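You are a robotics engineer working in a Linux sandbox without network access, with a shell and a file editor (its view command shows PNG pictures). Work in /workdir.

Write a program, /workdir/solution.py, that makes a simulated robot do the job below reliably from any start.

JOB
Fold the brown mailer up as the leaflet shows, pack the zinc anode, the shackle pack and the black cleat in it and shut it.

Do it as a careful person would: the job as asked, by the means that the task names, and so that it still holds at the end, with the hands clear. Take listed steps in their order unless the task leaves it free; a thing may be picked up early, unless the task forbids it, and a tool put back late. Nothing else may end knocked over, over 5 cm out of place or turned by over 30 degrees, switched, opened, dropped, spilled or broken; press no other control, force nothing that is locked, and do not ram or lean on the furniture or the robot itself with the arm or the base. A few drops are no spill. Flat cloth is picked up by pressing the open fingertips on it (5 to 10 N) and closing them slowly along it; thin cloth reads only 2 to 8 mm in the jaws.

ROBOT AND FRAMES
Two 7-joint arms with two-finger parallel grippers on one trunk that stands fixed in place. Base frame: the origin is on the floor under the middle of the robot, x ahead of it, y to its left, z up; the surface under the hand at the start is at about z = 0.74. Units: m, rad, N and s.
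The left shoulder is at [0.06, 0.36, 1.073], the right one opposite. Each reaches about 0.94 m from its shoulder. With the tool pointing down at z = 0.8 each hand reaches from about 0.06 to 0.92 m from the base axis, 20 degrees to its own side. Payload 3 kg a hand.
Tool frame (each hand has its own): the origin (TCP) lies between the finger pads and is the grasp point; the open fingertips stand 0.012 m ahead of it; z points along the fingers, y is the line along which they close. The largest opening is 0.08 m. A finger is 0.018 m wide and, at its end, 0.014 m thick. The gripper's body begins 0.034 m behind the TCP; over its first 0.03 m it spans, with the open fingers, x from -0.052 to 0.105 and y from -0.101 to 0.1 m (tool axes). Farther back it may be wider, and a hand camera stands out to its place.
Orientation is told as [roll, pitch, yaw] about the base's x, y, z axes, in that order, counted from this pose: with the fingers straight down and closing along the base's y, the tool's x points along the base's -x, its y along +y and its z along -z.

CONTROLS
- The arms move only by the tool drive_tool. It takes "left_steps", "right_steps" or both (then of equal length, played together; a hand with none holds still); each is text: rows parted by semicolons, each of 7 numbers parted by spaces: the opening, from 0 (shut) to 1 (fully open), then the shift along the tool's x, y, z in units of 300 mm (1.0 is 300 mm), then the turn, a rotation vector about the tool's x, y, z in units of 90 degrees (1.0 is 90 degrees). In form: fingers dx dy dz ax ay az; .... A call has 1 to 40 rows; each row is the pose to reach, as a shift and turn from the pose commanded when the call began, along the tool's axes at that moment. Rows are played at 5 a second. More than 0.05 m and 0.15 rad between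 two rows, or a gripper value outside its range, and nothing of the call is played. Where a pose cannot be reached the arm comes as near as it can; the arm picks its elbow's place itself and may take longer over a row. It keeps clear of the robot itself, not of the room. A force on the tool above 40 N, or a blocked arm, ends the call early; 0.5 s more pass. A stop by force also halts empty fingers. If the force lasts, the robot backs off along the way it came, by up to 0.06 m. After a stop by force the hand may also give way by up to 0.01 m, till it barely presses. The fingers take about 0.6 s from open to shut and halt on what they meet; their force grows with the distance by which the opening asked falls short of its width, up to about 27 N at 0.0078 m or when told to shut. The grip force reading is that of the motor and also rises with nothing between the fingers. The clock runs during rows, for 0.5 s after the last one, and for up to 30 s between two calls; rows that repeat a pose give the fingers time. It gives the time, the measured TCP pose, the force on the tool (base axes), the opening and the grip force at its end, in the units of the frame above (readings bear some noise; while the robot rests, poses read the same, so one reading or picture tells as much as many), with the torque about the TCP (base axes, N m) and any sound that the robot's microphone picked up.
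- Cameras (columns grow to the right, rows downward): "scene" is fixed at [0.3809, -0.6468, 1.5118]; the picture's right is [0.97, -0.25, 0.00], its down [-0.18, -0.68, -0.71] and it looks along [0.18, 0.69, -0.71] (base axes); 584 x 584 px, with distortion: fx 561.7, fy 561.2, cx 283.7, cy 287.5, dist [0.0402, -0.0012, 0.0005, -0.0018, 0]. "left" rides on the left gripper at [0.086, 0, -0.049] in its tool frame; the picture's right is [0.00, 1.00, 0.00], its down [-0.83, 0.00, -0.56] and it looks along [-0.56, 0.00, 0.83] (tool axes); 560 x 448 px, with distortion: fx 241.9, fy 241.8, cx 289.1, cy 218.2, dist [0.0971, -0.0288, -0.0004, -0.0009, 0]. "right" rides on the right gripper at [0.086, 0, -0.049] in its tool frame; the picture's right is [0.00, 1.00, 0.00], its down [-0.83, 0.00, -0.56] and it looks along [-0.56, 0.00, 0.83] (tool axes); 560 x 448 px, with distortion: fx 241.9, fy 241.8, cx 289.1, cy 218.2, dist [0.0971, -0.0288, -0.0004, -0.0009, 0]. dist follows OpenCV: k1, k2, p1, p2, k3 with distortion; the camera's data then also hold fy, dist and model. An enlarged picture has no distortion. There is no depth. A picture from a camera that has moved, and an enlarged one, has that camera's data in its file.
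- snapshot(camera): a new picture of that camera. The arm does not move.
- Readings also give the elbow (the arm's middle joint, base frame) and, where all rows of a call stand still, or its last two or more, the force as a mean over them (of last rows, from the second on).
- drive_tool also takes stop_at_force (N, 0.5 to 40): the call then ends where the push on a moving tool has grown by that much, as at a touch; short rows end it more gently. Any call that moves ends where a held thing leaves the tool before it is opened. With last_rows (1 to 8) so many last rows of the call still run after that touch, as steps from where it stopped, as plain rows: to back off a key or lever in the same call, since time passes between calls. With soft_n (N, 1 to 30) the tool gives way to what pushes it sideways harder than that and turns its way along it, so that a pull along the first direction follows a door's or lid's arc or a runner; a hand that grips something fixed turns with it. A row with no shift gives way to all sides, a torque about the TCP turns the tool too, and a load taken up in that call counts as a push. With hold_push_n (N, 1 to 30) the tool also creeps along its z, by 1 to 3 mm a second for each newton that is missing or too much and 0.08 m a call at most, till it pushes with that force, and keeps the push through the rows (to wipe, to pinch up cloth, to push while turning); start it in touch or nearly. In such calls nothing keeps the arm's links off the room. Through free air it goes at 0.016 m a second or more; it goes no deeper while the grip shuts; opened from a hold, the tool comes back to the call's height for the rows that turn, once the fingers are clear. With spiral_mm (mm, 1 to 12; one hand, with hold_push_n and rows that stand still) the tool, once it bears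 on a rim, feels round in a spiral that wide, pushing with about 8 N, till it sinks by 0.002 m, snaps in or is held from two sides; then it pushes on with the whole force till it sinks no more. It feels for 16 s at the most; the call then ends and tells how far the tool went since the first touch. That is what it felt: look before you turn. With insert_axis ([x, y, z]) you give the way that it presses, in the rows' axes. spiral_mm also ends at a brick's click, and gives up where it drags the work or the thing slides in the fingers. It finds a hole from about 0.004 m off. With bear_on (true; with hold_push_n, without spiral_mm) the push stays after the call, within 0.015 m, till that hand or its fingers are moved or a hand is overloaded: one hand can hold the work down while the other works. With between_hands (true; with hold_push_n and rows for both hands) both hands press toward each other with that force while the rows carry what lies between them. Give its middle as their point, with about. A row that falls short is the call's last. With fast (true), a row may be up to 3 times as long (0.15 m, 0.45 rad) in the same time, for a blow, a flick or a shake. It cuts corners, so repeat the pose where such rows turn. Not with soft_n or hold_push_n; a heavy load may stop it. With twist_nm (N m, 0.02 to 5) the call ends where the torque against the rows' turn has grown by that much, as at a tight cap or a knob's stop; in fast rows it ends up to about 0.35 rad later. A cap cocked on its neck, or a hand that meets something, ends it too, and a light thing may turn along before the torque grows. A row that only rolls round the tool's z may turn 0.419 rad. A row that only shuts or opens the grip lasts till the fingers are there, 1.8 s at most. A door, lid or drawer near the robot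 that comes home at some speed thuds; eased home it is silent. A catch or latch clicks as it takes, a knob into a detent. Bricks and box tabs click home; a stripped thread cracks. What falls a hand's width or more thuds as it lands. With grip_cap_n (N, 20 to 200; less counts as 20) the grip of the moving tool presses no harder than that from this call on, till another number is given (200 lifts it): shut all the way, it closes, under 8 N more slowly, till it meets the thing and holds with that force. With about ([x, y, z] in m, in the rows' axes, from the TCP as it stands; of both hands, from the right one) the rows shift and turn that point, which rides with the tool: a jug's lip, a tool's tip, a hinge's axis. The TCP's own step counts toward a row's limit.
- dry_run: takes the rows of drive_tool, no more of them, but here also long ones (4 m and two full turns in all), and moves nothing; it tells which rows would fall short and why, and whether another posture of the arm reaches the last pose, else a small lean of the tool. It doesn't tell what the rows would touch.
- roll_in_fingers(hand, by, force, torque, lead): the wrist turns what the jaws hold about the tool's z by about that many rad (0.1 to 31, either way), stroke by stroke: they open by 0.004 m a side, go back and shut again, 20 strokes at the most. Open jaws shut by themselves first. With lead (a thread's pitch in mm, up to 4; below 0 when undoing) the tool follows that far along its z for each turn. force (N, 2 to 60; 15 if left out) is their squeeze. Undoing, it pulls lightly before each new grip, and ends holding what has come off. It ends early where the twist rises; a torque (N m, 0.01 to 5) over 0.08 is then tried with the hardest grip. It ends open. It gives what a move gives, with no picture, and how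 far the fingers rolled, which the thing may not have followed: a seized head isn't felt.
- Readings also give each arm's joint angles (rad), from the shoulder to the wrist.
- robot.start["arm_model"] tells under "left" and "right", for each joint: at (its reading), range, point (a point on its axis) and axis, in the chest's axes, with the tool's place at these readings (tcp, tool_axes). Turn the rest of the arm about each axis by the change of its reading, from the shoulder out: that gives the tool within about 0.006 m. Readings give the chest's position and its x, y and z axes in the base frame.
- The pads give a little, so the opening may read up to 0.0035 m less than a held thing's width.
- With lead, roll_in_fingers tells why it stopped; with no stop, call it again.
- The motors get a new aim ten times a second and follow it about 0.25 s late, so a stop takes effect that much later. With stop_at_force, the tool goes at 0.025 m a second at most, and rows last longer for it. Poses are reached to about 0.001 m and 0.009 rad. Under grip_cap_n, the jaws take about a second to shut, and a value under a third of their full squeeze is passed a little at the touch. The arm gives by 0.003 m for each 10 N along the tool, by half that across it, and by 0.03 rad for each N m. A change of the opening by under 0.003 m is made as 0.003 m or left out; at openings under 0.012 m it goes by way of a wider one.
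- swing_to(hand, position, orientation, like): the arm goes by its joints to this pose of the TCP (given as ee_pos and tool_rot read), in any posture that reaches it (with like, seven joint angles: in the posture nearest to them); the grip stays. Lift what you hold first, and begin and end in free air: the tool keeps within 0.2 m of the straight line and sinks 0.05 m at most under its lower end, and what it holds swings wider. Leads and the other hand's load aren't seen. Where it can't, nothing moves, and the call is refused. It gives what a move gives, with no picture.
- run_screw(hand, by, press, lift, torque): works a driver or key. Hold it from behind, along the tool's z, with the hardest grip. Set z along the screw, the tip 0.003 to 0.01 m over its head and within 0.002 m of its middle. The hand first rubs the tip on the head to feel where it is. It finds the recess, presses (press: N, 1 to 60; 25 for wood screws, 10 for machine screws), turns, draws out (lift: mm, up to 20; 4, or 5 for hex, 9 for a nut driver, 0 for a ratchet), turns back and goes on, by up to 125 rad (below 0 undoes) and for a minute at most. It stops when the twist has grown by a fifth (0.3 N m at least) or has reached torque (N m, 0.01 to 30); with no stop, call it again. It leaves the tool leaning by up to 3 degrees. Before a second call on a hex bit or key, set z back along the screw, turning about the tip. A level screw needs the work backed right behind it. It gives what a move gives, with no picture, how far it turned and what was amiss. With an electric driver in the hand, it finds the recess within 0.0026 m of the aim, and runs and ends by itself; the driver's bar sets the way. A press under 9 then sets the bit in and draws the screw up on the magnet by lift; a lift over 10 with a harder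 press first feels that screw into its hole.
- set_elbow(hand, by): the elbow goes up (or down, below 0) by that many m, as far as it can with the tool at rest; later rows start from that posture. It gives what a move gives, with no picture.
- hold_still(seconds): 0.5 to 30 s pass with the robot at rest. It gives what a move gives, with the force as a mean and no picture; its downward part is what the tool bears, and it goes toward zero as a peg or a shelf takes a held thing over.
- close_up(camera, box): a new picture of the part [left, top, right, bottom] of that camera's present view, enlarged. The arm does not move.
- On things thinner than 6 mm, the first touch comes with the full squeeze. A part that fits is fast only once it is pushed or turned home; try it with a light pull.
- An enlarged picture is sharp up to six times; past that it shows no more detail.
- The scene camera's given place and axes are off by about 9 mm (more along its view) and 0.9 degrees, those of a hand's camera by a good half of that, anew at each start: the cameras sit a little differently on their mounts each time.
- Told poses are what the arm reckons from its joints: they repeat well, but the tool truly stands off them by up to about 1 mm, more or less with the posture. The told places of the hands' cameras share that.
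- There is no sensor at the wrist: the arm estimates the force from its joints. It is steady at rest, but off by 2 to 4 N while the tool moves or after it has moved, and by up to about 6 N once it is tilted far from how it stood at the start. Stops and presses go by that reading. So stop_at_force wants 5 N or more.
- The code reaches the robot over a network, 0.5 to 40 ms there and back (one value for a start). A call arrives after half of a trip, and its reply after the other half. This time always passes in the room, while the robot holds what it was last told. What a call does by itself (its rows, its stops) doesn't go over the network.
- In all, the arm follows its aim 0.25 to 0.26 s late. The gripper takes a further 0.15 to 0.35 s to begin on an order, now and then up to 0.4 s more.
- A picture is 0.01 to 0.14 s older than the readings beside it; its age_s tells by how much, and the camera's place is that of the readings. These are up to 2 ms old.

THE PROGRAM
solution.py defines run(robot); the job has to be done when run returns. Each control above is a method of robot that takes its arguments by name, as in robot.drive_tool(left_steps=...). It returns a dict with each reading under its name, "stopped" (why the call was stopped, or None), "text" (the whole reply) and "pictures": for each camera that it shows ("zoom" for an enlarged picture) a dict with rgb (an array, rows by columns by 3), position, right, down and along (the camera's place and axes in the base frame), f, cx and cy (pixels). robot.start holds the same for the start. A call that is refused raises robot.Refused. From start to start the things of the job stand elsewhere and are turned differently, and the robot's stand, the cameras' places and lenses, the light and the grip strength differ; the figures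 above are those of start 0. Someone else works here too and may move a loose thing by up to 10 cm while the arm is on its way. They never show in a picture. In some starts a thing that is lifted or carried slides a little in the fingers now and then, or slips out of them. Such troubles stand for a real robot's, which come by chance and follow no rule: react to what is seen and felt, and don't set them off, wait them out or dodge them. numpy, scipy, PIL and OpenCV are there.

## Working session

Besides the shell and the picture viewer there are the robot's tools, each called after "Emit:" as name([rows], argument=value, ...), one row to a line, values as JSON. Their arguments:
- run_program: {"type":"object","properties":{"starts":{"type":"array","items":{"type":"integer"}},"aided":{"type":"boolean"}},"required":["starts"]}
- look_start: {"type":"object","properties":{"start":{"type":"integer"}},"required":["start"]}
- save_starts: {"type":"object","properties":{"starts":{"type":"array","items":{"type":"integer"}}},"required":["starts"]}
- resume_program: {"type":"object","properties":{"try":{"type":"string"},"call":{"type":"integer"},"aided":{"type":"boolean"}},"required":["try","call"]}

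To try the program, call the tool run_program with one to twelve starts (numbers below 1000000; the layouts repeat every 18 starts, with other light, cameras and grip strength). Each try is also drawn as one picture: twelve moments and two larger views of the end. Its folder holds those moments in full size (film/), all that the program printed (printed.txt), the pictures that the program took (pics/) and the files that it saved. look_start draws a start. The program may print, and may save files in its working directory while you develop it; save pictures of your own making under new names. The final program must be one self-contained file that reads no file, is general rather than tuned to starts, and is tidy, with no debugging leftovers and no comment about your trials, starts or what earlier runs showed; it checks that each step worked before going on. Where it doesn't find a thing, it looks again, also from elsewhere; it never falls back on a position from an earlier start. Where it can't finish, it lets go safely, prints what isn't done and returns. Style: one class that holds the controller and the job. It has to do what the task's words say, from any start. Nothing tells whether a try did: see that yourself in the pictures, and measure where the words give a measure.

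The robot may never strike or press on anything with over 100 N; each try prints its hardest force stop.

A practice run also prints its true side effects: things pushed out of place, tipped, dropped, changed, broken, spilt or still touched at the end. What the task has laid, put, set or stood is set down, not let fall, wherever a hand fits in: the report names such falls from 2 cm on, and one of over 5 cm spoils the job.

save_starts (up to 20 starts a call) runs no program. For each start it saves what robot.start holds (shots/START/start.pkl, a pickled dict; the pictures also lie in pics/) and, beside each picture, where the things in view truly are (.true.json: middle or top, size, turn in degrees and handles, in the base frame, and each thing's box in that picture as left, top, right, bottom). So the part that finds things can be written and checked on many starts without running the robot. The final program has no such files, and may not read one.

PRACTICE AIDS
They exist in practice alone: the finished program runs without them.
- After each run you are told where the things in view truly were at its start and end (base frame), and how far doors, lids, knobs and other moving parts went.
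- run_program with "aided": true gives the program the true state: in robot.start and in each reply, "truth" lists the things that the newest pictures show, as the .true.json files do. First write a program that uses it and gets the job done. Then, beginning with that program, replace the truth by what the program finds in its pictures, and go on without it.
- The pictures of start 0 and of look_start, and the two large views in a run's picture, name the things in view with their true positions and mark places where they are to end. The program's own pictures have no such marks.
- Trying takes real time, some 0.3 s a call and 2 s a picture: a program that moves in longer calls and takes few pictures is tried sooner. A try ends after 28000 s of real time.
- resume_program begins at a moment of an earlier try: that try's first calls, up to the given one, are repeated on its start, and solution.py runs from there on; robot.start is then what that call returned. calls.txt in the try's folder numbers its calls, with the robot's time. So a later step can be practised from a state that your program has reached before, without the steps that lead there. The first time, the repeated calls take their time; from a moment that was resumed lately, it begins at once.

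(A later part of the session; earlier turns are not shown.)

```bash
cd /workdir; ls; wc -l src/*.py; cat src/a_motion.py
```

```text
pics
runs
shots
solution.py
src
start0
tools
view
  230 src/a_motion.py
  301 src/b_fold.py
  132 src/c_pack.py
   53 src/dev.py
  716 total
import itertools
import re

import cv2
import numpy as np
from scipy.spatial.transform import Rotation

LEFT, RIGHT = -1, 1
NAME = {LEFT: "left", RIGHT: "right"}
DOWN = np.diag([-1.0, 1.0, -1.0])
TIP = 0.012
CARD = 0.0028
STAND = 0.17
FINGER = np.array([(x * (0.0075 if z == TIP else 0.009), y, z) for z in np.r_[TIP, np.arange(0.010, -0.034, -0.002)] for x in (-1, 1)
                   for y in (0, np.interp(z, [-0.021, -0.005, 0.010, TIP], [0.025, 0.0135, 0.0135, 0.012]))])
OUTLINE = np.array([(s * u, v) for s in (-1, 1) for u, v in ((0.09, -0.1165), (0.14, -0.1), (0.2255, -0.049), (0.2255, 0.049), (0.135, 0.197), (0.07, 0.275))])

ITEMS = {"zinc anode": (0.072, 0.034, 0.016, -0.009), "shackle pack": (0.075, 0.04, 0.016, 0.034), "black cleat": (0.08, 0.022, 0.017, -0.043)}


class Failure(Exception):
    """A step did not work."""


class Bump(Failure):
    """A move was stopped or fell short."""


def spin(degrees):
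    return Rotation.from_euler("z", degrees, degrees=True).as_matrix()


def attitude(pose):
    """The tool's axes for a pose [x, y, z, yaw, pitch, roll, opening], in m and degrees."""
    return Rotation.from_euler("ZYX", pose[3:6], degrees=True).as_matrix() @ DOWN


def swung(pose, point, axis, degrees):
    """The pose after a turn about an axis through a point."""
    turn = Rotation.from_rotvec(np.multiply(axis, degrees), degrees=True).as_matrix()
    angles = Rotation.from_matrix(turn @ attitude(pose) @ DOWN).as_euler("ZYX", degrees=True)
    return np.r_[point + turn @ (pose[:3] - point), pose[3] + wrap(angles[0] - pose[3]), angles[1:], pose[6]]


def wrap(degrees):
    return (degrees + 180.0) % 360.0 - 180.0


class MailerJob:
    def __init__(self, robot):
        self.robot = robot
        self.reading = robot.start
        self.pose = {}
        for side in NAME:
            self.pose[side] = np.array([0, 0, 0, 0, 0, 0, min(1.0, self.gap(side) / 0.08)])
            self.sync(side)
        self.table = 0.74
        self.edge = None
        self.centre = None
        self.yaw = None
        self.slipped = False
        self.clicks = 0
        self.ang = {}

    # Motion

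    def read(self, side, key):
        return np.array(self.reading[f"{NAME[side]}_{key}"], float)

    def gap(self, side):
        return float(self.read(side, "finger_gap"))

    def sync(self, side):
        """Take the measured pose as the commanded one."""
        pose = self.pose[side]
        angles = np.degrees(self.read(side, "tool_rot"))[::-1]
        angles[0] = pose[3] + wrap(angles[0] - pose[3])
        self.pose[side] = np.r_[self.read(side, "ee_pos"), angles, pose[6]]

    def call(self, control, **arguments):
        self.reading = getattr(self.robot, control)(**arguments)
        self.clicks += sum(line.count("click") for line in self.reading["text"].splitlines() if line.startswith("heard"))
        return self.reading

    def wait(self, seconds):
        self.call("hold_still", seconds=seconds)

    def rows(self, side, poses):
        start, axes = self.pose[side], attitude(self.pose[side])
        return ";".join(" ".join(f"{value:.6f}" for value in (
            pose[6], *(axes.T @ (pose[:3] - start[:3]) / 0.3),
            *(Rotation.from_matrix(axes.T @ attitude(pose)).as_rotvec() / (np.pi / 2)))) for pose in poses)

    def move(self, paths, step=0.045, **options):
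        """Play a list of poses for each hand in paths; step is the longest row, in m."""
        paths = {side: np.atleast_2d(path) for side, path in paths.items()}
        rows = {side: [self.pose[side]] for side in paths}
        for k in range(max(map(len, paths.values()))):
            legs = {side: path[min(k, len(path) - 1)] - rows[side][-1] for side, path in paths.items()}
            count = int(max(max(np.linalg.norm(leg[:3]) / step, np.abs(leg[3:6]).sum() / 8) for leg in legs.values()) + 0.999) or 1
            for side, leg in legs.items():
                first = rows[side][-1]
                rows[side] += [first + leg * (i + 1) / count for i in range(count)]
        total = len(next(iter(rows.values()))) - 1
        size = int(np.ceil(total / np.ceil(total / 20 if self.turns_far(rows) else total / 40)))
        done = 0
        while done < total:
            part = {side: np.clip(rows[side][done + 1:done + 1 + size], [-9] * 3 + [-999] * 3 + [0], [9] * 3 + [999] * 3 + [1]) for side in rows}
            self.call("drive_tool", **{f"{NAME[side]}_steps": self.rows(side, part[side]) for side in part}, **options)
            reason = self.reading["stopped"] or ""
            played = int(re.search(r"row (\d+)", reason).group(1)) if "left the tool" in reason else min(size, total - done)
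            done += played
            for side in part:
                self.pose[side] = part[side][played - 1]
            if reason or "out of reach" in self.reading["text"]:
                for side in NAME:
                    self.sync(side)
                if "as much as was asked" in reason:
                    return True
                if "left the tool" not in reason:
                    raise Bump(reason or "a pose is out of reach")
                self.slipped = True
                return self.move({side: rows[side][done:] for side in rows}, step, **options)
        return False

    @staticmethod
    def turns_far(rows):
        return any(np.ptp(np.array(path)[:, 3:6], axis=0).sum() > 160 for path in rows.values())

    def go(self, side, *poses, step=0.045, **options):
        return self.move({side: poses}, step, **options)

    def shifted(self, side, shift=(0, 0, 0), opening=None):
        pose = self.pose[side].copy()
        pose[:3] += shift
        if opening is not None:
            pose[6] = opening
        return pose

    @staticmethod
    def backed(pose, distance):
        return pose - np.r_[attitude(pose)[:, 2] * distance, 0, 0, 0, 0]

    def grip(self, side, opening):
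        self.go(side, self.shifted(side, opening=opening))

    @staticmethod
    def aim(point, yaw, pitch=0.0, roll=0.0, opening=0.0, tool=(0, 0, TIP)):
        """The pose that puts the tool's point `tool` on `point`."""
        pose = np.r_[point, yaw, pitch, roll, opening]
        pose[:3] -= attitude(pose) @ tool
        return pose

    def reaches(self, side, pose, limit):
        """Whether an upright hand gets to this pose and stays short of x = limit."""
        bearing = np.degrees(np.arctan2(pose[1] + side * 0.36, pose[0] - 0.06))
        farthest = (attitude(pose)[0, :2] @ [[0.112, 0, 0], [0, 0.103, -0.103]]).max() + pose[0]
        return (np.hypot(pose[0] - 0.06, pose[1] + side * 0.36) < 0.785 and farthest < limit
                and -105 < side * (pose[3] - bearing) < 190)

    def rest(self, side):
        return np.array([0.44, -side * 0.33, self.table + 0.3, side * 60, 0, 0, 0])

    def retire(self, *sides, lift=0.08):
        """Rise by lift and go aside."""
        paths = {}
        for side in sides:
            up = self.shifted(side, (0, 0, lift))
            home = self.rest(side)
            home[3] = side * np.clip(side * up[3], 0, 180)
            paths[side] = [up, self.aside(side, up), home]
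        self.move(paths)

    def aside(self, side, pose):
        """The pose on the way between `pose` and the hand's resting place."""
        way = pose + [0, -side * 0.1, 0.07, 0, 0, 0, 0]
        way[0] = max(way[0], 0.42)
        way[4:6] *= 0.3
        return way

    def reset(self, side, yaw):
        """At the resting place, turn the hand toward this yaw and bring the elbow back up."""
        pose = self.rest(side)
        pose[3], pose[6] = side * np.clip(side * yaw, -100, 195), self.pose[side][6]
        self.call("swing_to", hand=NAME[side], position=pose[:3].tolist(), orientation=[0, 0, np.radians(wrap(pose[3]))],
                  like=[0.08, -0.48, 0, 2.64, 0, 0.98, 0.08 - np.radians(side * pose[3])])
        self.pose[side] = pose

    def approach(self, poses, lift=0.08):
        """Come from the resting places to `lift` above these poses."""
        paths = {}
        for side, pose in poses.items():
            self.reset(side, pose[3])
            above = pose + [0, 0, lift, 0, 0, 0, 0]
            paths[side] = [self.aside(side, above), above]
        self.move(paths)

    def press(self, side, pose, depth=0.005):
        """Hold the card down with the fingertips, which `pose` puts just on it."""
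        for attempt in range(4):
            try:
                self.go(side, pose + [0, 0, 0.003, 0, 0, 0, 0], step=0.015)
                self.go(side, pose - [0, 0, 0.001, 0, 0, 0, 0], pose - [0, 0, depth, 0, 0, 0, 0], step=0.0015)
                return
            except Bump:
                self.go(side, self.shifted(side, (0, 0, 0.01)))
                self.sync(side)
        raise Failure("the card could not be held down")

    # The mailer's frame: u to its right, v from its front wall to its lid, w up from the bench

    def point(self, u, v, w):
        return np.r_[self.centre, self.table] + spin(self.yaw) @ [u, v, w]

    def at(self, side, u, v, w, yaw, pitch=0.0, roll=0.0, opening=0.0, tool=(0, 0, TIP)):
        """A pose at the mailer, whose front faces the robot; given for the right hand, mirrored for the left."""
        return self.aim(self.point(side * u, v, w), side * yaw + wrap(self.yaw + 90), pitch, side * roll, opening,
                        np.array(tool) * [1, side, 1])

    def direction(self, side, u, v, w):
        return spin(self.yaw) @ [side * u, v, w]

    @staticmethod
    def against(pose, point, normal, upward, gap=0.0, fingers=(-1, 1)):
        """Shift a pose along a panel's normal till the fingers touch the panel, whose edge runs through point."""
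        corners = np.concatenate([(FINGER + [0, pose[6] * 0.04, 0]) * [1, sign, 1] for sign in fingers])
        corners = corners @ attitude(pose).T + pose[:3] - point
        height = corners @ upward
        depth = (corners @ normal)[height <= max(0.0, height.min())].min()
        return pose + np.r_[normal * (CARD / 2 + gap - depth), 0, 0, 0, 0]
```

```bash
cd /workdir; cat src/b_fold.py
```

```text
    # Sliding and turning the mailer

    def place_for(self, yaw, y, outline):
        """Where the base's middle belongs at this heading: near the robot, far from the leaflet."""
        nearest = (outline @ spin(yaw)[0, :2]).min()
        return np.array([max(STAND + 0.04, self.edge - 0.07) - nearest, y])

    def hooks(self, centre, yaw, corner, flips, play, height):
        """Each hand with one fingertip on a side flap and the other just lower, in the corner between flap and ear."""
        poses = {}
        for side in NAME:
            su, sv = -side * np.array(corner)
            hook = sv * (-1) ** flips[side]
            point = np.r_[centre, self.table + CARD + height] + spin(yaw) @ [su * (0.149 + play), sv * (0.025 + play), 0]
            poses[side] = self.aim(point, yaw + 180 * flips[side], 0, -hook * 2.1, 0.03 / 0.08, (0, -hook * 0.015, TIP))
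        return poses

    def plan_stroke(self, goal, turn):
        """The longest part of a turn that the hands can make from two opposite corners."""
        way = [(self.centre, self.yaw)]
        for angle in np.linspace(0, turn, int(abs(turn) / 5) + 2):
            yaw = self.yaw + angle
            share = np.clip(abs(turn - angle) / 40, 0, 1)
            way.append((share * self.place_for(yaw, goal[1] - spin(yaw)[1, 1] * 0.055, OUTLINE) + (1 - share) * goal, yaw))
        options = []
        for corner in ((1, 1), (1, -1), (-1, 1), (-1, -1)):
            for left, right in itertools.product(range(-3, 3), range(-2, 4)):
                flips, count, room = {LEFT: left, RIGHT: right}, 0, 1.0
                for place in way:
                    poses = self.hooks(*place, corner, flips, 0, 0)
                    spread = poses[LEFT][1] - poses[RIGHT][1]
                    limit = max(self.edge + 0.41, place[0][0] + (OUTLINE @ spin(place[1])[0, :2]).max() + 0.015)
                    if spread < -0.02 or not all(self.reaches(side, poses[side], limit) for side in NAME):
                        break
                    count, room = count + 1, min(room, spread)
                options.append((count + room, corner, flips, way[:count]))
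        corner, flips, way = max(options, key=lambda option: option[0])[1:]
        if len(way) < 2:
            raise Failure("the blank is out of reach")
        return corner, flips, way

    def square_up(self):
        """Slide the flat blank until its front wall faces the robot and overhangs the bench."""
        goal = np.array([self.edge + 0.082, self.lane])
        for attempt in range(8):
            turn = wrap(-90 - self.yaw)
            if abs(turn) < 4 and abs(self.centre[0] - goal[0]) < 0.006 and abs(self.centre[1] - goal[1]) < 0.03:
                return
            corner, flips, way = self.plan_stroke(goal, turn)
            self.approach(self.hooks(*way[0], corner, flips, 0.005, 0.01), 0)
            tips = [self.hooks(*way[0], corner, flips, 0.005, height) for height in (0.002, -0.002)]
            try:
                self.move({side: [tip[side] for tip in tips] for side in NAME}, step=0.002)
                tips = [self.hooks(*place, corner, flips, 0.001, -0.002) for place in way]
                self.move({side: [tip[side] for tip in tips] for side in NAME}, step=0.014)
                self.centre, self.yaw = way[-1]
            except Bump:
                pass
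            self.move({side: self.shifted(side, (0, 0, 0.012)) for side in NAME}, step=0.004)
            self.retire(LEFT, RIGHT)
            self.locate()
        raise Failure("the blank could not be brought to the bench's edge")

    def wall_grip(self, side, yaw, opening):
        return self.aim(self.point(0, -0.054, 0.038), yaw, opening=opening)

    def carry(self, side, turn, goal, outline):
        """Turn the mailer on the bench by its standing front wall, taking a new grip where the wrist runs out."""
        strokes = int(np.ceil(abs(turn) / 165)) or 1
        heading = self.yaw + turn
        while True:
            turn = heading - self.yaw
            options = [self.yaw + 180 * k for k in range(-3, 4)]
            options = [(np.clip(side * (yaw + turn), -62, 228) * side - yaw, yaw) for yaw in options if -66 <= side * yaw <= 232]
            part, yaw = max(options, key=lambda option: abs(option[0]))
            self.approach({side: self.wall_grip(side, yaw, 0.6)})
            self.go(side, self.wall_grip(side, yaw, 0.6), step=0.02)
            self.grip(side, 0)
            if self.gap(side) < 0.0003:
                raise Failure("the front wall was missed")
            path, first = [], self.yaw
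            for angle in np.linspace(0, part, int(abs(part) / 6) + 2)[1:]:
                self.yaw = first + angle
                share = np.clip(abs(heading - self.yaw) / 40, 0, 1)
                self.centre = share * self.place_for(self.yaw, goal[1] - spin(self.yaw)[1, 1] * 0.04, outline) + (1 - share) * goal
                path.append(self.wall_grip(side, yaw + angle, 0))
            self.go(side, *path, step=0.016)
            self.grip(side, 0.6)
            self.go(side, self.shifted(side, (0, 0, 0.07)))
            self.note("carried")
            if abs(heading - self.yaw) < 0.5:
                break
        self.yaw = wrap(self.yaw)
        self.retire(side)

    # Walls

    def raise_front_wall(self):
        def push(angle, radius=0.052):
            turn = np.radians(angle)
            return self.at(RIGHT, 0.05, -0.054 - radius * np.cos(turn) - 0.0015 * np.sin(turn),
                           CARD / 2 + radius * np.sin(turn) - 0.0015 * np.cos(turn),
                           np.interp(angle, [0, 120], [180, 170]), np.interp(angle, [0, 60], [33, 48]), tool=(0.008, 0, TIP))

        self.approach({RIGHT: push(-15, 0.075)}, 0.06)
        self.go(RIGHT, push(-15, 0.075), push(-22, 0.058), step=0.012)
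        hold = self.at(LEFT, 0.035, 0.02, CARD, 0, 41, 0, 0.9, tool=(-0.007, 0, TIP))
        self.approach({LEFT: hold}, 0.02)
        self.press(LEFT, hold)
        self.note("under")
        for a in (25, 65, 105, 145):
            self.go(RIGHT, *[push(angle) for angle in np.linspace(a - 40, a, 9)], step=0.008)
            self.note("front %d" % a)
            self.ang["Fw"] = a
        self.wait(14)
        self.note("held")
        self.ang["Fw"] = 80
        self.go(RIGHT, *[push(angle) for angle in range(125, 60, -10)], push(65, 0.07), step=0.02)
        self.note("front done")
        self.go(LEFT, self.shifted(LEFT, (0, 0, 0.015)), step=0.005)
        self.retire(LEFT)
        self.retire(RIGHT, lift=0.03)

    def raise_back_wall(self):
        hold = self.aim(self.point(0.19, 0, CARD), self.yaw - 180, -20, 0, 0.8, (0.007, 0, TIP))
        self.approach({LEFT: hold}, 0.02)
        self.press(LEFT, hold)

        def push(angle, radius):
            turn = np.radians(angle)
            point = self.point(-0.04, 0.054 + radius * np.cos(turn) + 0.0015 * np.sin(turn),
                               CARD / 2 + radius * np.sin(turn) - 0.0015 * np.cos(turn))
            return self.aim(point, self.yaw + 115, np.interp(angle, [0, 90], [33, 50]), tool=(0.008, 0, TIP))

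        self.approach({RIGHT: push(-1, 0.236)}, 0.03)
        self.go(RIGHT, push(-7, 0.236), push(-9, 0.208), step=0.012)
        self.note("under")
        reach = lambda angle: np.interp(angle, [100, 135], [0.208, 0.12])
        for a in (22, 52, 82, 112, 142):
            self.go(RIGHT, *[push(angle, reach(angle)) for angle in np.linspace(a - 30, a, 9)], step=0.015)
            self.note("back %d" % a)
            self.ang["Bw"] = a
        self.wait(12)
        self.note("held")
        self.ang["Bw"] = 80
        self.go(RIGHT, *[push(angle, reach(angle)) for angle in range(125, 50, -10)], push(50, 0.25), step=0.03)
        self.note("back done")
        self.retire(RIGHT)
        self.go(LEFT, self.shifted(LEFT, (0, 0, 0.015)), step=0.005)
        self.retire(LEFT)

    # Ears and sides: one hand holds the front wall while the other works

    def wall_hold(self, side, opening=0.0, back=0.0):
        return self.at(side, 0.054, -0.054, 0.045, 90, -40, 0, opening, (0, 0, TIP + back))

    def hold_wall(self, side):
        self.approach({side: self.wall_hold(side, 0.55, 0.04)}, 0.03)
        self.go(side, self.wall_hold(side, 0.55, 0.04), self.wall_hold(side, 0.55), step=0.015)
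        self.grip(side, 0)
        if self.gap(side) < 0.0003:
            raise Failure("the front wall was missed")

    def let_go_wall(self, side):
        self.grip(side, 0.55)
        self.go(side, self.wall_hold(side, 0.55, 0.04), step=0.015)
        self.retire(side)

    def ear_contact(self, side, end, hinge, angle, radius, height, gap, *hand, **fingers):
        """A hand against the outside of the front (end -1) or back (end 1) ear, whose hinge lies at v = hinge."""
        turn = np.radians(angle)
        u, v = 0.09 + radius * np.cos(turn), hinge - end * radius * np.sin(turn)
        return self.against(self.at(side, u, v, height, *hand), self.point(side * u, v, 0.052),
                            self.direction(side, np.sin(turn), end * np.cos(turn), 0), np.array([0, 0, 1.0]), gap, **fingers)

    def front_ear(self, side, angle, gap=0.0):
        return self.ear_contact(side, -1, -0.054, angle, np.interp(angle, [0, 90], [0.04, 0.036]), 0.035, gap, 0)

    def back_ear(self, side, angle, gap=0.0):
        """The open jaws straddle the ear and turn with it, which keeps the gripper clear of the lid's wing."""
        opening = np.interp(angle, [75, 120], [0.9, 0.6])
        hand = (np.interp(angle, [0, 15, 100], [90, 85, 5]), np.interp(angle, [60, 100], [-34, -25]),
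                np.interp(angle, [0, 15, 30, 60, 100], [-7, 1, 12, 19, 25]), opening, (0, -0.04 * opening, TIP))
        return self.ear_contact(side, 1, np.interp(angle, [30, 100], [0.055, 0.06]), angle, 0.04, 0.033, gap, *hand, fingers=(-side,))

    def fold_ears(self, side):
        start = self.back_ear(side, 0, 0.023)
        self.approach({side: self.backed(start, 0.04)}, 0.03)
        for name, push, start in (("Be", self.back_ear, start), ("Fe", self.front_ear, self.front_ear(side, 0, 0.007))):
            self.go(side, self.backed(start, 0.04))
            self.go(side, start, push(side, 0), step=0.01)
            self.note("behind")
            for a in (30, 60, 90, 120, 150):
                self.go(side, *[push(side, angle) for angle in np.linspace(a - 30, a, 5)], step=0.008)
                self.note("ear %d" % a)
            self.wait(4)
            self.go(side, *[push(side, angle) for angle in (130, 110, 90)], push(side, 85, 0.008), step=0.015)
            self.ang["LR"[side > 0] + name] = 85
            self.go(side, self.backed(self.pose[side], 0.055), *[self.backed(push(side, angle), 0.07) for angle in (60, 30, 0) if name == "Be"])
            self.note("ear done")
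        self.retire(side)

    def lid_hold(self, side, angle, opening=0.0, back=0.0, press=0.0):
        """The jaws on the lid's upper corner, with the back wall standing at this angle."""
        pose = self.at(side, 0.078, 0.054, 0.142 - press, 90, -50, 0, opening, (0, 0, TIP + back))
        return swung(pose, self.point(0, 0.054, CARD / 2), self.direction(1, -1, 0, 0), 90 - angle)

    def hold_lid(self, side):
        """Change the grip from the front wall to the lid, and stand the back wall upright with it."""
        self.grip(side, 0.55)
        self.go(side, self.wall_hold(side, 0.55, 0.05), self.lid_hold(side, 76, 1, 0.07))
        self.go(side, self.lid_hold(side, 76, 1), step=0.02)
        self.note("at lid")
        self.grip(side, 0)
        self.note("lid gripped %.4f" % self.gap(side))
        self.go(side, *[self.lid_hold(side, angle, press=0.0035) for angle in (76, 80, 84, 87, 90)], step=0.008)
        self.ang["Bw"] = 90
        self.note("upright")

    def flap_push(self, side, angle, yaw=90, radius=None):
        turn, pitch = np.radians(angle), -25 * (yaw / 90) ** 2
        radius = radius or np.interp(angle, [45, 90], [0.12, 0.106])
        u, w = 0.0935 + radius * np.cos(turn), CARD / 2 + radius * np.sin(turn)
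        pose = self.at(side, u, np.interp(yaw, [0, 90], [-0.004, -0.033]), w, yaw, pitch, tool=(-0.0075 * yaw / 90, 0, TIP))
        if angle < 70:
            return pose
        along = self.direction(side, np.cos(turn), 0, np.sin(turn))
        return self.against(pose, self.point(side * 0.0935, 0, 0) + 0.131 * along, self.direction(side, np.sin(turn), 0, -np.cos(turn)), along)

    def roll_push(self, side, angle, outer):
        """One finger against the inner wall, folded over by this angle; the other one at u = outer."""
        turn = np.radians(angle)
        along, normal = np.array([-np.sin(turn), 0, np.cos(turn)]), np.array([np.cos(turn), 0, np.sin(turn)])
        hinge = np.array([0.0935 - 0.007 * np.sin(turn / 2), 0, 0.0639 + 0.007 * np.cos(turn / 2)])
        u, _, w = hinge + 0.042 * along + CARD / 2 * normal
        pad = u + np.interp(angle, [75, 105], [0.0125, 0])
        opening = max(outer - pad, 0)
        return self.at(side, pad + opening / 2, np.interp(angle, [0, 60], [-0.004, -0.012]), w, 0, 0, 0, opening / 0.08)

    def lift_flap(self, side):
        other = -side
        hold, crease = self.pose[other], self.point(0, 0.054, 0)
        self.go(other, *[swung(hold, crease, self.direction(1, -1, 0, 0), angle) for angle in (6, 12, 18, 24)], step=0.01)
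        self.note("tilted")
        self.approach({side: self.flap_push(side, 2, radius=0.155)}, 0.05)
        self.go(side, self.flap_push(side, 3, radius=0.155), self.flap_push(side, 3.5), step=0.012)
        self.note("under")
        self.go(side, *[self.flap_push(side, angle) for angle in range(8, 41, 4)], step=0.01)
        self.note("flap 40")
        self.go(other, *[swung(hold, crease, self.direction(1, -1, 0, 0), angle) for angle in (18, 12, 6, 0)], step=0.01)
        self.note("level")

    def swing_flap(self, side, first, last):
        self.go(side, *[self.flap_push(side, angle) for angle in np.linspace(first, last, 10)], step=0.012)
        self.note("flap %d" % last)

    def roll_side(self, side):
        self.swing_flap(side, 40, 70)
        self.go(side, *[self.flap_push(side, np.interp(yaw, [55, 90], [90, 70]), yaw) for yaw in np.linspace(90, 0, 13)])
        self.note("turned")
        self.go(side, *[self.roll_push(side, angle, np.interp(angle, [105, 130], [0.108, 0.097])) for angle in range(0, 161, 5)], step=0.006)
        self.note("rolled")

        self.seat(side)
        self.retire(side, lift=0.02)
        self.note("side done")

    def seat(self, side):
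        """Close on the double wall just short of clamping it, and press it down till its two tabs click home."""
        def jaws(w, gap, u=0.0903):
            return self.at(side, u, -0.012, w, 0, opening=gap / 0.08)

        def note(tag):
            self.note("%s g%.4f z%.4f %.0fN" % (tag, self.gap(side), self.read(side, "ee_pos")[2] - 0.752, self.read(side, "gripper_force")))

        self.clicks = 0
        self.go(side, jaws(0.025, 0.02, 0.087), step=0.002)
        self.go(side, jaws(0.0275, 0), step=0.003)
        note("pinched")
        gap = 0.0101
        for attempt in range(6):
            self.go(side, jaws(0.026, 0.02))
            note("eased")
            self.grip(side, gap / 0.08)
            note("closed")
            self.go(side, jaws(0.017, gap), step=0.002)
            note("pressed")
            if self.clicks >= 2:
                break
            gap += np.clip(0.0099 - self.gap(side), -0.0006, 0.0006)
        self.grip(side, 0.035 / 0.08)
        self.sync(side)
        self.go(side, jaws(0.08, 0.035), step=0.02)
        if self.clicks < 2:
            raise Failure("a side wall did not lock")

    def let_go_lid(self, side):
        self.go(side, self.lid_hold(side, 89, 0.4))
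        self.go(side, self.lid_hold(side, 89, 0.4, 0.06), step=0.02)
        self.retire(side, lift=0.02)
```

```bash
cd /workdir; cat src/c_pack.py; cat src/dev.py; cat tools/mk.sh; cat /tmp/t12.py; cat /tmp/job.py
```

```text
    # Packing

    def pick(self, name):
        centre, heading = self.find(name)
        side = LEFT if centre[1] > self.centre[1] else RIGHT
        yaw = side * ((side * heading + 50) % 180 - 50)
        pose = self.aim(np.r_[centre, self.table + 0.006], yaw, opening=(ITEMS[name][1] + 0.03) / 0.08, tool=(-0.008, 0, TIP))
        self.approach({side: pose}, 0.05)
        self.go(side, pose, step=0.015)
        self.grip(side, 0)
        self.note("gripped %.4f" % self.gap(side))
        self.go(side, self.shifted(side, (0, 0, 0.085)), step=0.02)
        self.note("lifted %.4f" % self.gap(side))
        return side

    def pack(self, name):
        side = self.pick(name)
        width, u = self.gap(side), side * ITEMS[name][3]
        self.go(side, self.at(side, 0.26, -0.03, 0.095, 0), self.at(side, u, -0.012, 0.095, 0), step=0.03)
        self.go(side, self.at(side, u, -0.003, 0.075, 0), self.at(side, u, -0.003, 0.03, 0), step=0.015)
        self.go(side, self.at(side, u, -0.003, 0.0205, 0), step=0.004)
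        self.note("lowered %.4f" % self.gap(side))
        self.grip(side, (width + 0.008) / 0.08)
        self.go(side, self.shifted(side, (0, 0, 0.03)), self.shifted(side, (-0.02, 0, 0.07)), step=0.02)
        self.retire(side, lift=0.0)

    # The lid

    def tuck_hold(self, side, opening=0.0, back=0.0):
        """The jaws on the tuck from above, across the middle, so that they are near the other hand's wing."""
        return self.at(side, -0.03, 0.054, 0.186, 90, -10, 0, opening, (0, 0, TIP + back))

    def hold_tuck(self, side):
        self.approach({side: self.tuck_hold(side, 0.6, 0.05)}, 0.0)
        self.go(side, self.tuck_hold(side, 0.6), step=0.025)
        self.grip(side, 0)
        if self.gap(side) < 0.0003:
            raise Failure("the tuck was missed")
        self.note("tuck held")

    def wing_push(self, side, angle, gap=0.0):
        """The front finger against the wing, folded by this angle; the rear finger stays behind the lid."""
        turn, edge = np.radians(angle), 0.012 * (angle < 90)
        along, normal = self.direction(side, np.cos(turn), -np.sin(turn), 0), self.direction(side, np.sin(turn), np.cos(turn), 0)
        hinge = self.point(side * 0.082, 0.054, 0.128)
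        pose = self.aim(hinge + (0.034 + edge) * along, side * 90 + wrap(self.yaw + 90), -65, 0, 0.65, (-0.0075, side * (0.026 + edge), TIP))
        return self.against(pose, hinge + 0.053 * along, normal, along, gap, (side,))

    def fold_wing(self, side):
        """Swing the wing round and squeeze it nearly flat on the lid, so that it springs back to a right angle."""
        start = self.wing_push(side, 0, 0.012)
        self.approach({side: self.backed(start, 0.04)}, 0.0)
        self.go(side, start, step=0.025)
        self.note("behind")
        for a in (45, 90, 135):
            self.go(side, *[self.wing_push(side, angle) for angle in np.linspace(a - 45, a, 7)], step=0.008)
            self.note("wing %d" % a)
            self.ang["LR"[side > 0] + "lidwg"] = a
        self.go(side, self.at(side, 0.059, 0.0554 - 0.0055, 0.128, 90, -65, 0, 0.011 / 0.08, (-0.0075, 0, TIP)))
        self.ang["LR"[side > 0] + "lidwg"] = 160
        self.wait(4)
        self.note("flat %.4f" % self.gap(side))
        self.go(side, self.wing_push(side, 135))
        self.ang["LR"[side > 0] + "lidwg"] = 92
        self.go(side, *[self.wing_push(side, angle) for angle in (120, 105, 90)], self.backed(self.wing_push(side, 90), 0.04), step=0.012)
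        self.note("wing done")

    def hold_box(self, side):
        pose = self.at(side, 0.089, 0, 0.0692, 90, -40, 0, 0.65, (-0.0075, 0, TIP))
        self.go(side, self.backed(pose, 0.03))
        self.press(side, pose, 0.004)
        self.note("box held")

    def fold_tuck(self, side):
        crease, axis = self.point(0, 0.054, 0.1694), self.direction(1, 1, 0, 0)
        self.go(side, *[swung(self.tuck_hold(side), crease, axis, angle) for angle in range(5, 86, 5)], step=0.01)
        self.ang["tuck"] = 85
        self.wait(2)
        self.note("tuck bent")
        self.go(side, *[swung(self.tuck_hold(side), crease, axis, angle) for angle in (75, 65, 55, 48)], step=0.01)
        self.ang["tuck"] = 48
        self.grip(side, 0.35)
        self.go(side, swung(self.tuck_hold(side, 0.35, 0.05), crease, axis, 48), step=0.025)
        self.note("tuck done")

    def straddle(self, side, lid, tuck, gap=0.0):
        """The open jaws across the corner between lid and tuck, holding them folded by these angles."""
        first, second = np.radians(lid), np.radians(lid + tuck)
        crease = np.array([0, 0.054 - 0.1055 * np.sin(first), 0.0639 + 0.1055 * np.cos(first)])
        along, normal = np.array([0, -np.sin(second), np.cos(second)]), np.array([0, np.cos(second), np.sin(second)])
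        lean = max(lid + np.degrees(np.arcsin(0.73 * np.sin(np.radians(tuck)))) - 90, -25)
        pose = self.at(side, *crease + 0.035 * along, 90, 0, -lean, 0.05 / 0.08, (0, 0.025, TIP))
        return self.against(pose, self.point(*crease + 0.055 * along), self.direction(1, *normal), self.direction(1, *along), gap, (side,))

    def lid_push(self, side, lid, radius):
        turn = np.radians(lid)
        return self.at(side, 0, 0.054 - radius * np.sin(turn), 0.0639 + CARD / 2 + radius * np.cos(turn), 90, 0, 0, 0.05 / 0.08, (0, -0.025, TIP))

    def lower_lid(self, side):
        start = self.straddle(side, 0, 45, 0.008)
        self.go(side, self.backed(self.straddle(side, 0, 45, 0.008), 0.04) + [-0.03, 0, 0.03, 0, 0, 0, 0], self.backed(start, 0.03))
        self.go(side, start, step=0.015)
        self.note("over tuck")
        last = 0
        for lid in (9, 18, 28, 36, 42, 48, 56, 65):
            tuck = lambda lid: np.interp(lid, [0, 18, 28, 42, 48], [45, 63, 75, 103, 110])
            self.ang.update(lid=lid, tuck=tuck(lid))
            self.go(side, *[self.straddle(side, angle, tuck(angle)) for angle in np.linspace(last, lid, 4)[1:]], step=0.007)
            last = lid
            self.note("lid %d" % lid)
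        for lid, radius in ((68, 0.06), (76, 0.072), (84, 0.078), (92, 0.08)):
            self.ang.update(lid=min(lid, 90), tuck=np.interp(lid, [68, 90], [100, 90]))
            self.go(side, self.lid_push(side, lid, radius), step=0.005)
            self.note("shut %d" % lid)
        self.wait(8)
        self.go(side, self.shifted(side, (0, 0, 0.03)), step=0.01)
        self.note("shut")

    def shut(self):
        self.hold_tuck(LEFT)
        self.fold_wing(RIGHT)
        self.grip(LEFT, 0.6)
        self.go(LEFT, self.tuck_hold(LEFT, 0.6, 0.05), step=0.025)
        self.retire(LEFT, RIGHT, lift=0.0)
        self.hold_tuck(RIGHT)
        self.fold_wing(LEFT)
        self.hold_box(LEFT)
        self.fold_tuck(RIGHT)
        self.lower_lid(RIGHT)
        self.go(LEFT, self.shifted(LEFT, (0, 0, 0.02)), step=0.005)
        self.retire(LEFT, RIGHT)


SHORT = {'right':'R','left':'L','front':'F','back':'B','wall':'w','ear':'e','outer':'o','inner':'i','top':'t','lid':'lid','wing':'wg','tuck':'tuck','flap':''}
np.set_printoptions(precision=3, suppress=True, linewidth=200)
class Dev(MailerJob):
    def __init__(s, robot):
        s.lines = []; s.n = 0; s.th = {}; s.now = {}
        MailerJob.__init__(s, robot)
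        s.keep(robot.start)
    def keep(s, r):
        s.now = {t['name']: t for t in r.get('truth', []) or []}
        s.th.update(s.now)
    def call(s, control, **kw):
        s.n += 1
        r = MailerJob.call(s, control, **kw); s.keep(r)
        snd = [l for l in r['text'].split('\n') if 'sound' in l.lower() or 'click' in l or 'thud' in l or 'heard' in l]
        if r.get('stopped') or 'out of reach' in r['text'] or snd:
            s.log('#%d !!' % s.n, (r.get('stopped') or '')[:150], [l[:250] for l in r['text'].split('\n') if 'out of reach' in l] or '', snd or '')
        return r
    def move(s, paths, step=0.045, **o):
        r = MailerJob.move(s, paths, step, **o)
        for h in paths:
            e = s.read(h, 'ee_pos') - s.pose[h][:3]
            if np.linalg.norm(e) > 0.0025: s.log('#%d off %s' % (s.n, NAME[h]), (e * 1e3).round(1), s.read(h, 'force'))
        return r
    def find(s, name):
        t = s.th[name]
        return np.array(t['centre'][:2]), t['yaw']
    def snap(s, *cams):
        for c in cams: s.n += 1; s.keep(s.robot.snapshot(camera=c))
    def log(s, *a): s.lines.append(' '.join(str(x) for x in a))
    def note(s, tag, joints=False):
        a = ' '.join(''.join(SHORT[w] for w in n.split()[2:]) + '=%.0f' % t['now'] for n, t in sorted(s.now.items()) if 'now' in t and 'mailer' in n and abs(t['now']) > 1.4)
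        b = s.now.get('brown mailer')
        if b is None or s.centre is None: b = ''
        else: b = 'd(%.0f %.0f %.0f) %.0f t%s' % (*((np.array(b['centre']) - np.r_[s.centre, 0.741]) * 1e3 @ spin(s.yaw)), wrap(b['yaw'] - s.yaw), b['tilt'])
        f = ' '.join('%s(%.0f %.0f %.0f)' % (NAME[h][0], *s.read(h, 'force')) for h in NAME)
        s.log('#%d %s t%.0f %s | %s | %s' % (s.n, tag, s.reading['time_s'], a, b, f), *([s.read(h, 'joint angles').round(1) for h in NAME] if joints else []))
    def locate(s):
        s.snap('scene')
        s.note('located')
        t = s.th['brown mailer']
        s.centre, s.yaw = np.array(t['centre'][:2]), t['yaw']
        e = [n for n in s.now if 'inner wall' in n and abs(s.now[n]['now']) < 2]
        if len(e) == 2 and all(abs(s.now[n]['centre'][2] - 0.741) < 0.003 for n in e):
            d = np.array(s.now['brown mailer right inner wall']['centre']) - s.now['brown mailer left inner wall']['centre']
            s.yaw = np.degrees(np.arctan2(d[1], d[0]))
def run(robot):
    d = Dev(robot)
    try: job(d)
    except Failure as e:
        d.log('FAILED', e); d.snap('scene', 'left', 'right'); d.note('end', True)
    finally: open('log.txt', 'w').write('\n'.join(d.lines) + '\n')
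cd /workdir; cat src/[a-c]_*.py src/dev.py > solution.py; cat >> solution.py; python3 -c "import ast;ast.parse(open('solution.py').read())"
import sys; sys.path.insert(0,'/workdir/tools')
from fake import *
for e,lane in ((0.30,0),(0.41,0.05),(0.41,-0.05)):
    d=Fake(e,lane); d.centre=np.array([0.535,lane]); d.yaw=-90
    d.ang=dict(Fw=90,Bw=90,LFe=90,RFe=90,LBe=90,RBe=90,Low=90,Lwt=90,Liw=90,Row=90,Rwt=90,Riw=90)
    d.robot.quiet=True; d.retire(LEFT,RIGHT); d.robot.quiet=False; t=d.robot.t
    d.robot.lim=0.005
    def note(tag,joints=False):
        if tag in ('tuck bent','lid 65','over tuck') and e<0.35: d.draw('/tmp/%s.png'%tag[:3]); print(tag,d.robot.q)
    d.note=note
    print('---',e,lane); d.shut(); print(d.robot.t-t)
def job(d):
    d.centre=np.array([0.541,-0.001]); d.yaw=-90; d.edge=0.41; d.lane=0
    d.pose[LEFT][6]=0.5; d.pose[RIGHT][6]=0
    for n,c,y in (('zinc anode',[0.696,0.238],-20),('shackle pack',[0.526,-0.354],-173),('black cleat',[0.597,0.279],119)): d.th.setdefault(n,dict(centre=c,yaw=y))
    d.go(LEFT,d.shifted(LEFT,(0,0,0.06)),step=0.02); d.retire(LEFT,lift=0.02)
    d.let_go_lid(RIGHT); d.locate()
    d.hold_wall(LEFT); d.note('held'); d.lift_flap(RIGHT); d.roll_side(RIGHT); d.let_go_wall(LEFT); d.locate()
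    for n in ITEMS: d.pack(n); d.snap('scene'); d.log(d.th[n])
    d.locate()
    d.approach({RIGHT:d.lid_hold(RIGHT,89,0.4,0.06),LEFT:d.backed(d.wing_push(LEFT,0,0.012),0.05)},0.02)
    d.go(RIGHT,d.lid_hold(RIGHT,89,0.4)); d.grip(RIGHT,0); d.note('lid held')
    d.fold_wing(LEFT)
    d.go(RIGHT,d.lid_hold(RIGHT,89,0.4)); d.go(RIGHT,d.lid_hold(RIGHT,89,0.4,0.07))
    d.fold_wing(RIGHT); d.wait(6); d.let_go_wing(RIGHT); d.retire(RIGHT,lift=0.02)
    d.fold_tuck(RIGHT); d.let_go_wing(LEFT); d.retire(LEFT,lift=0.0); d.snap('scene')
    d.lower_lid(RIGHT); d.snap('scene'); d.wait(5); d.snap('scene'); d.note('end')
```

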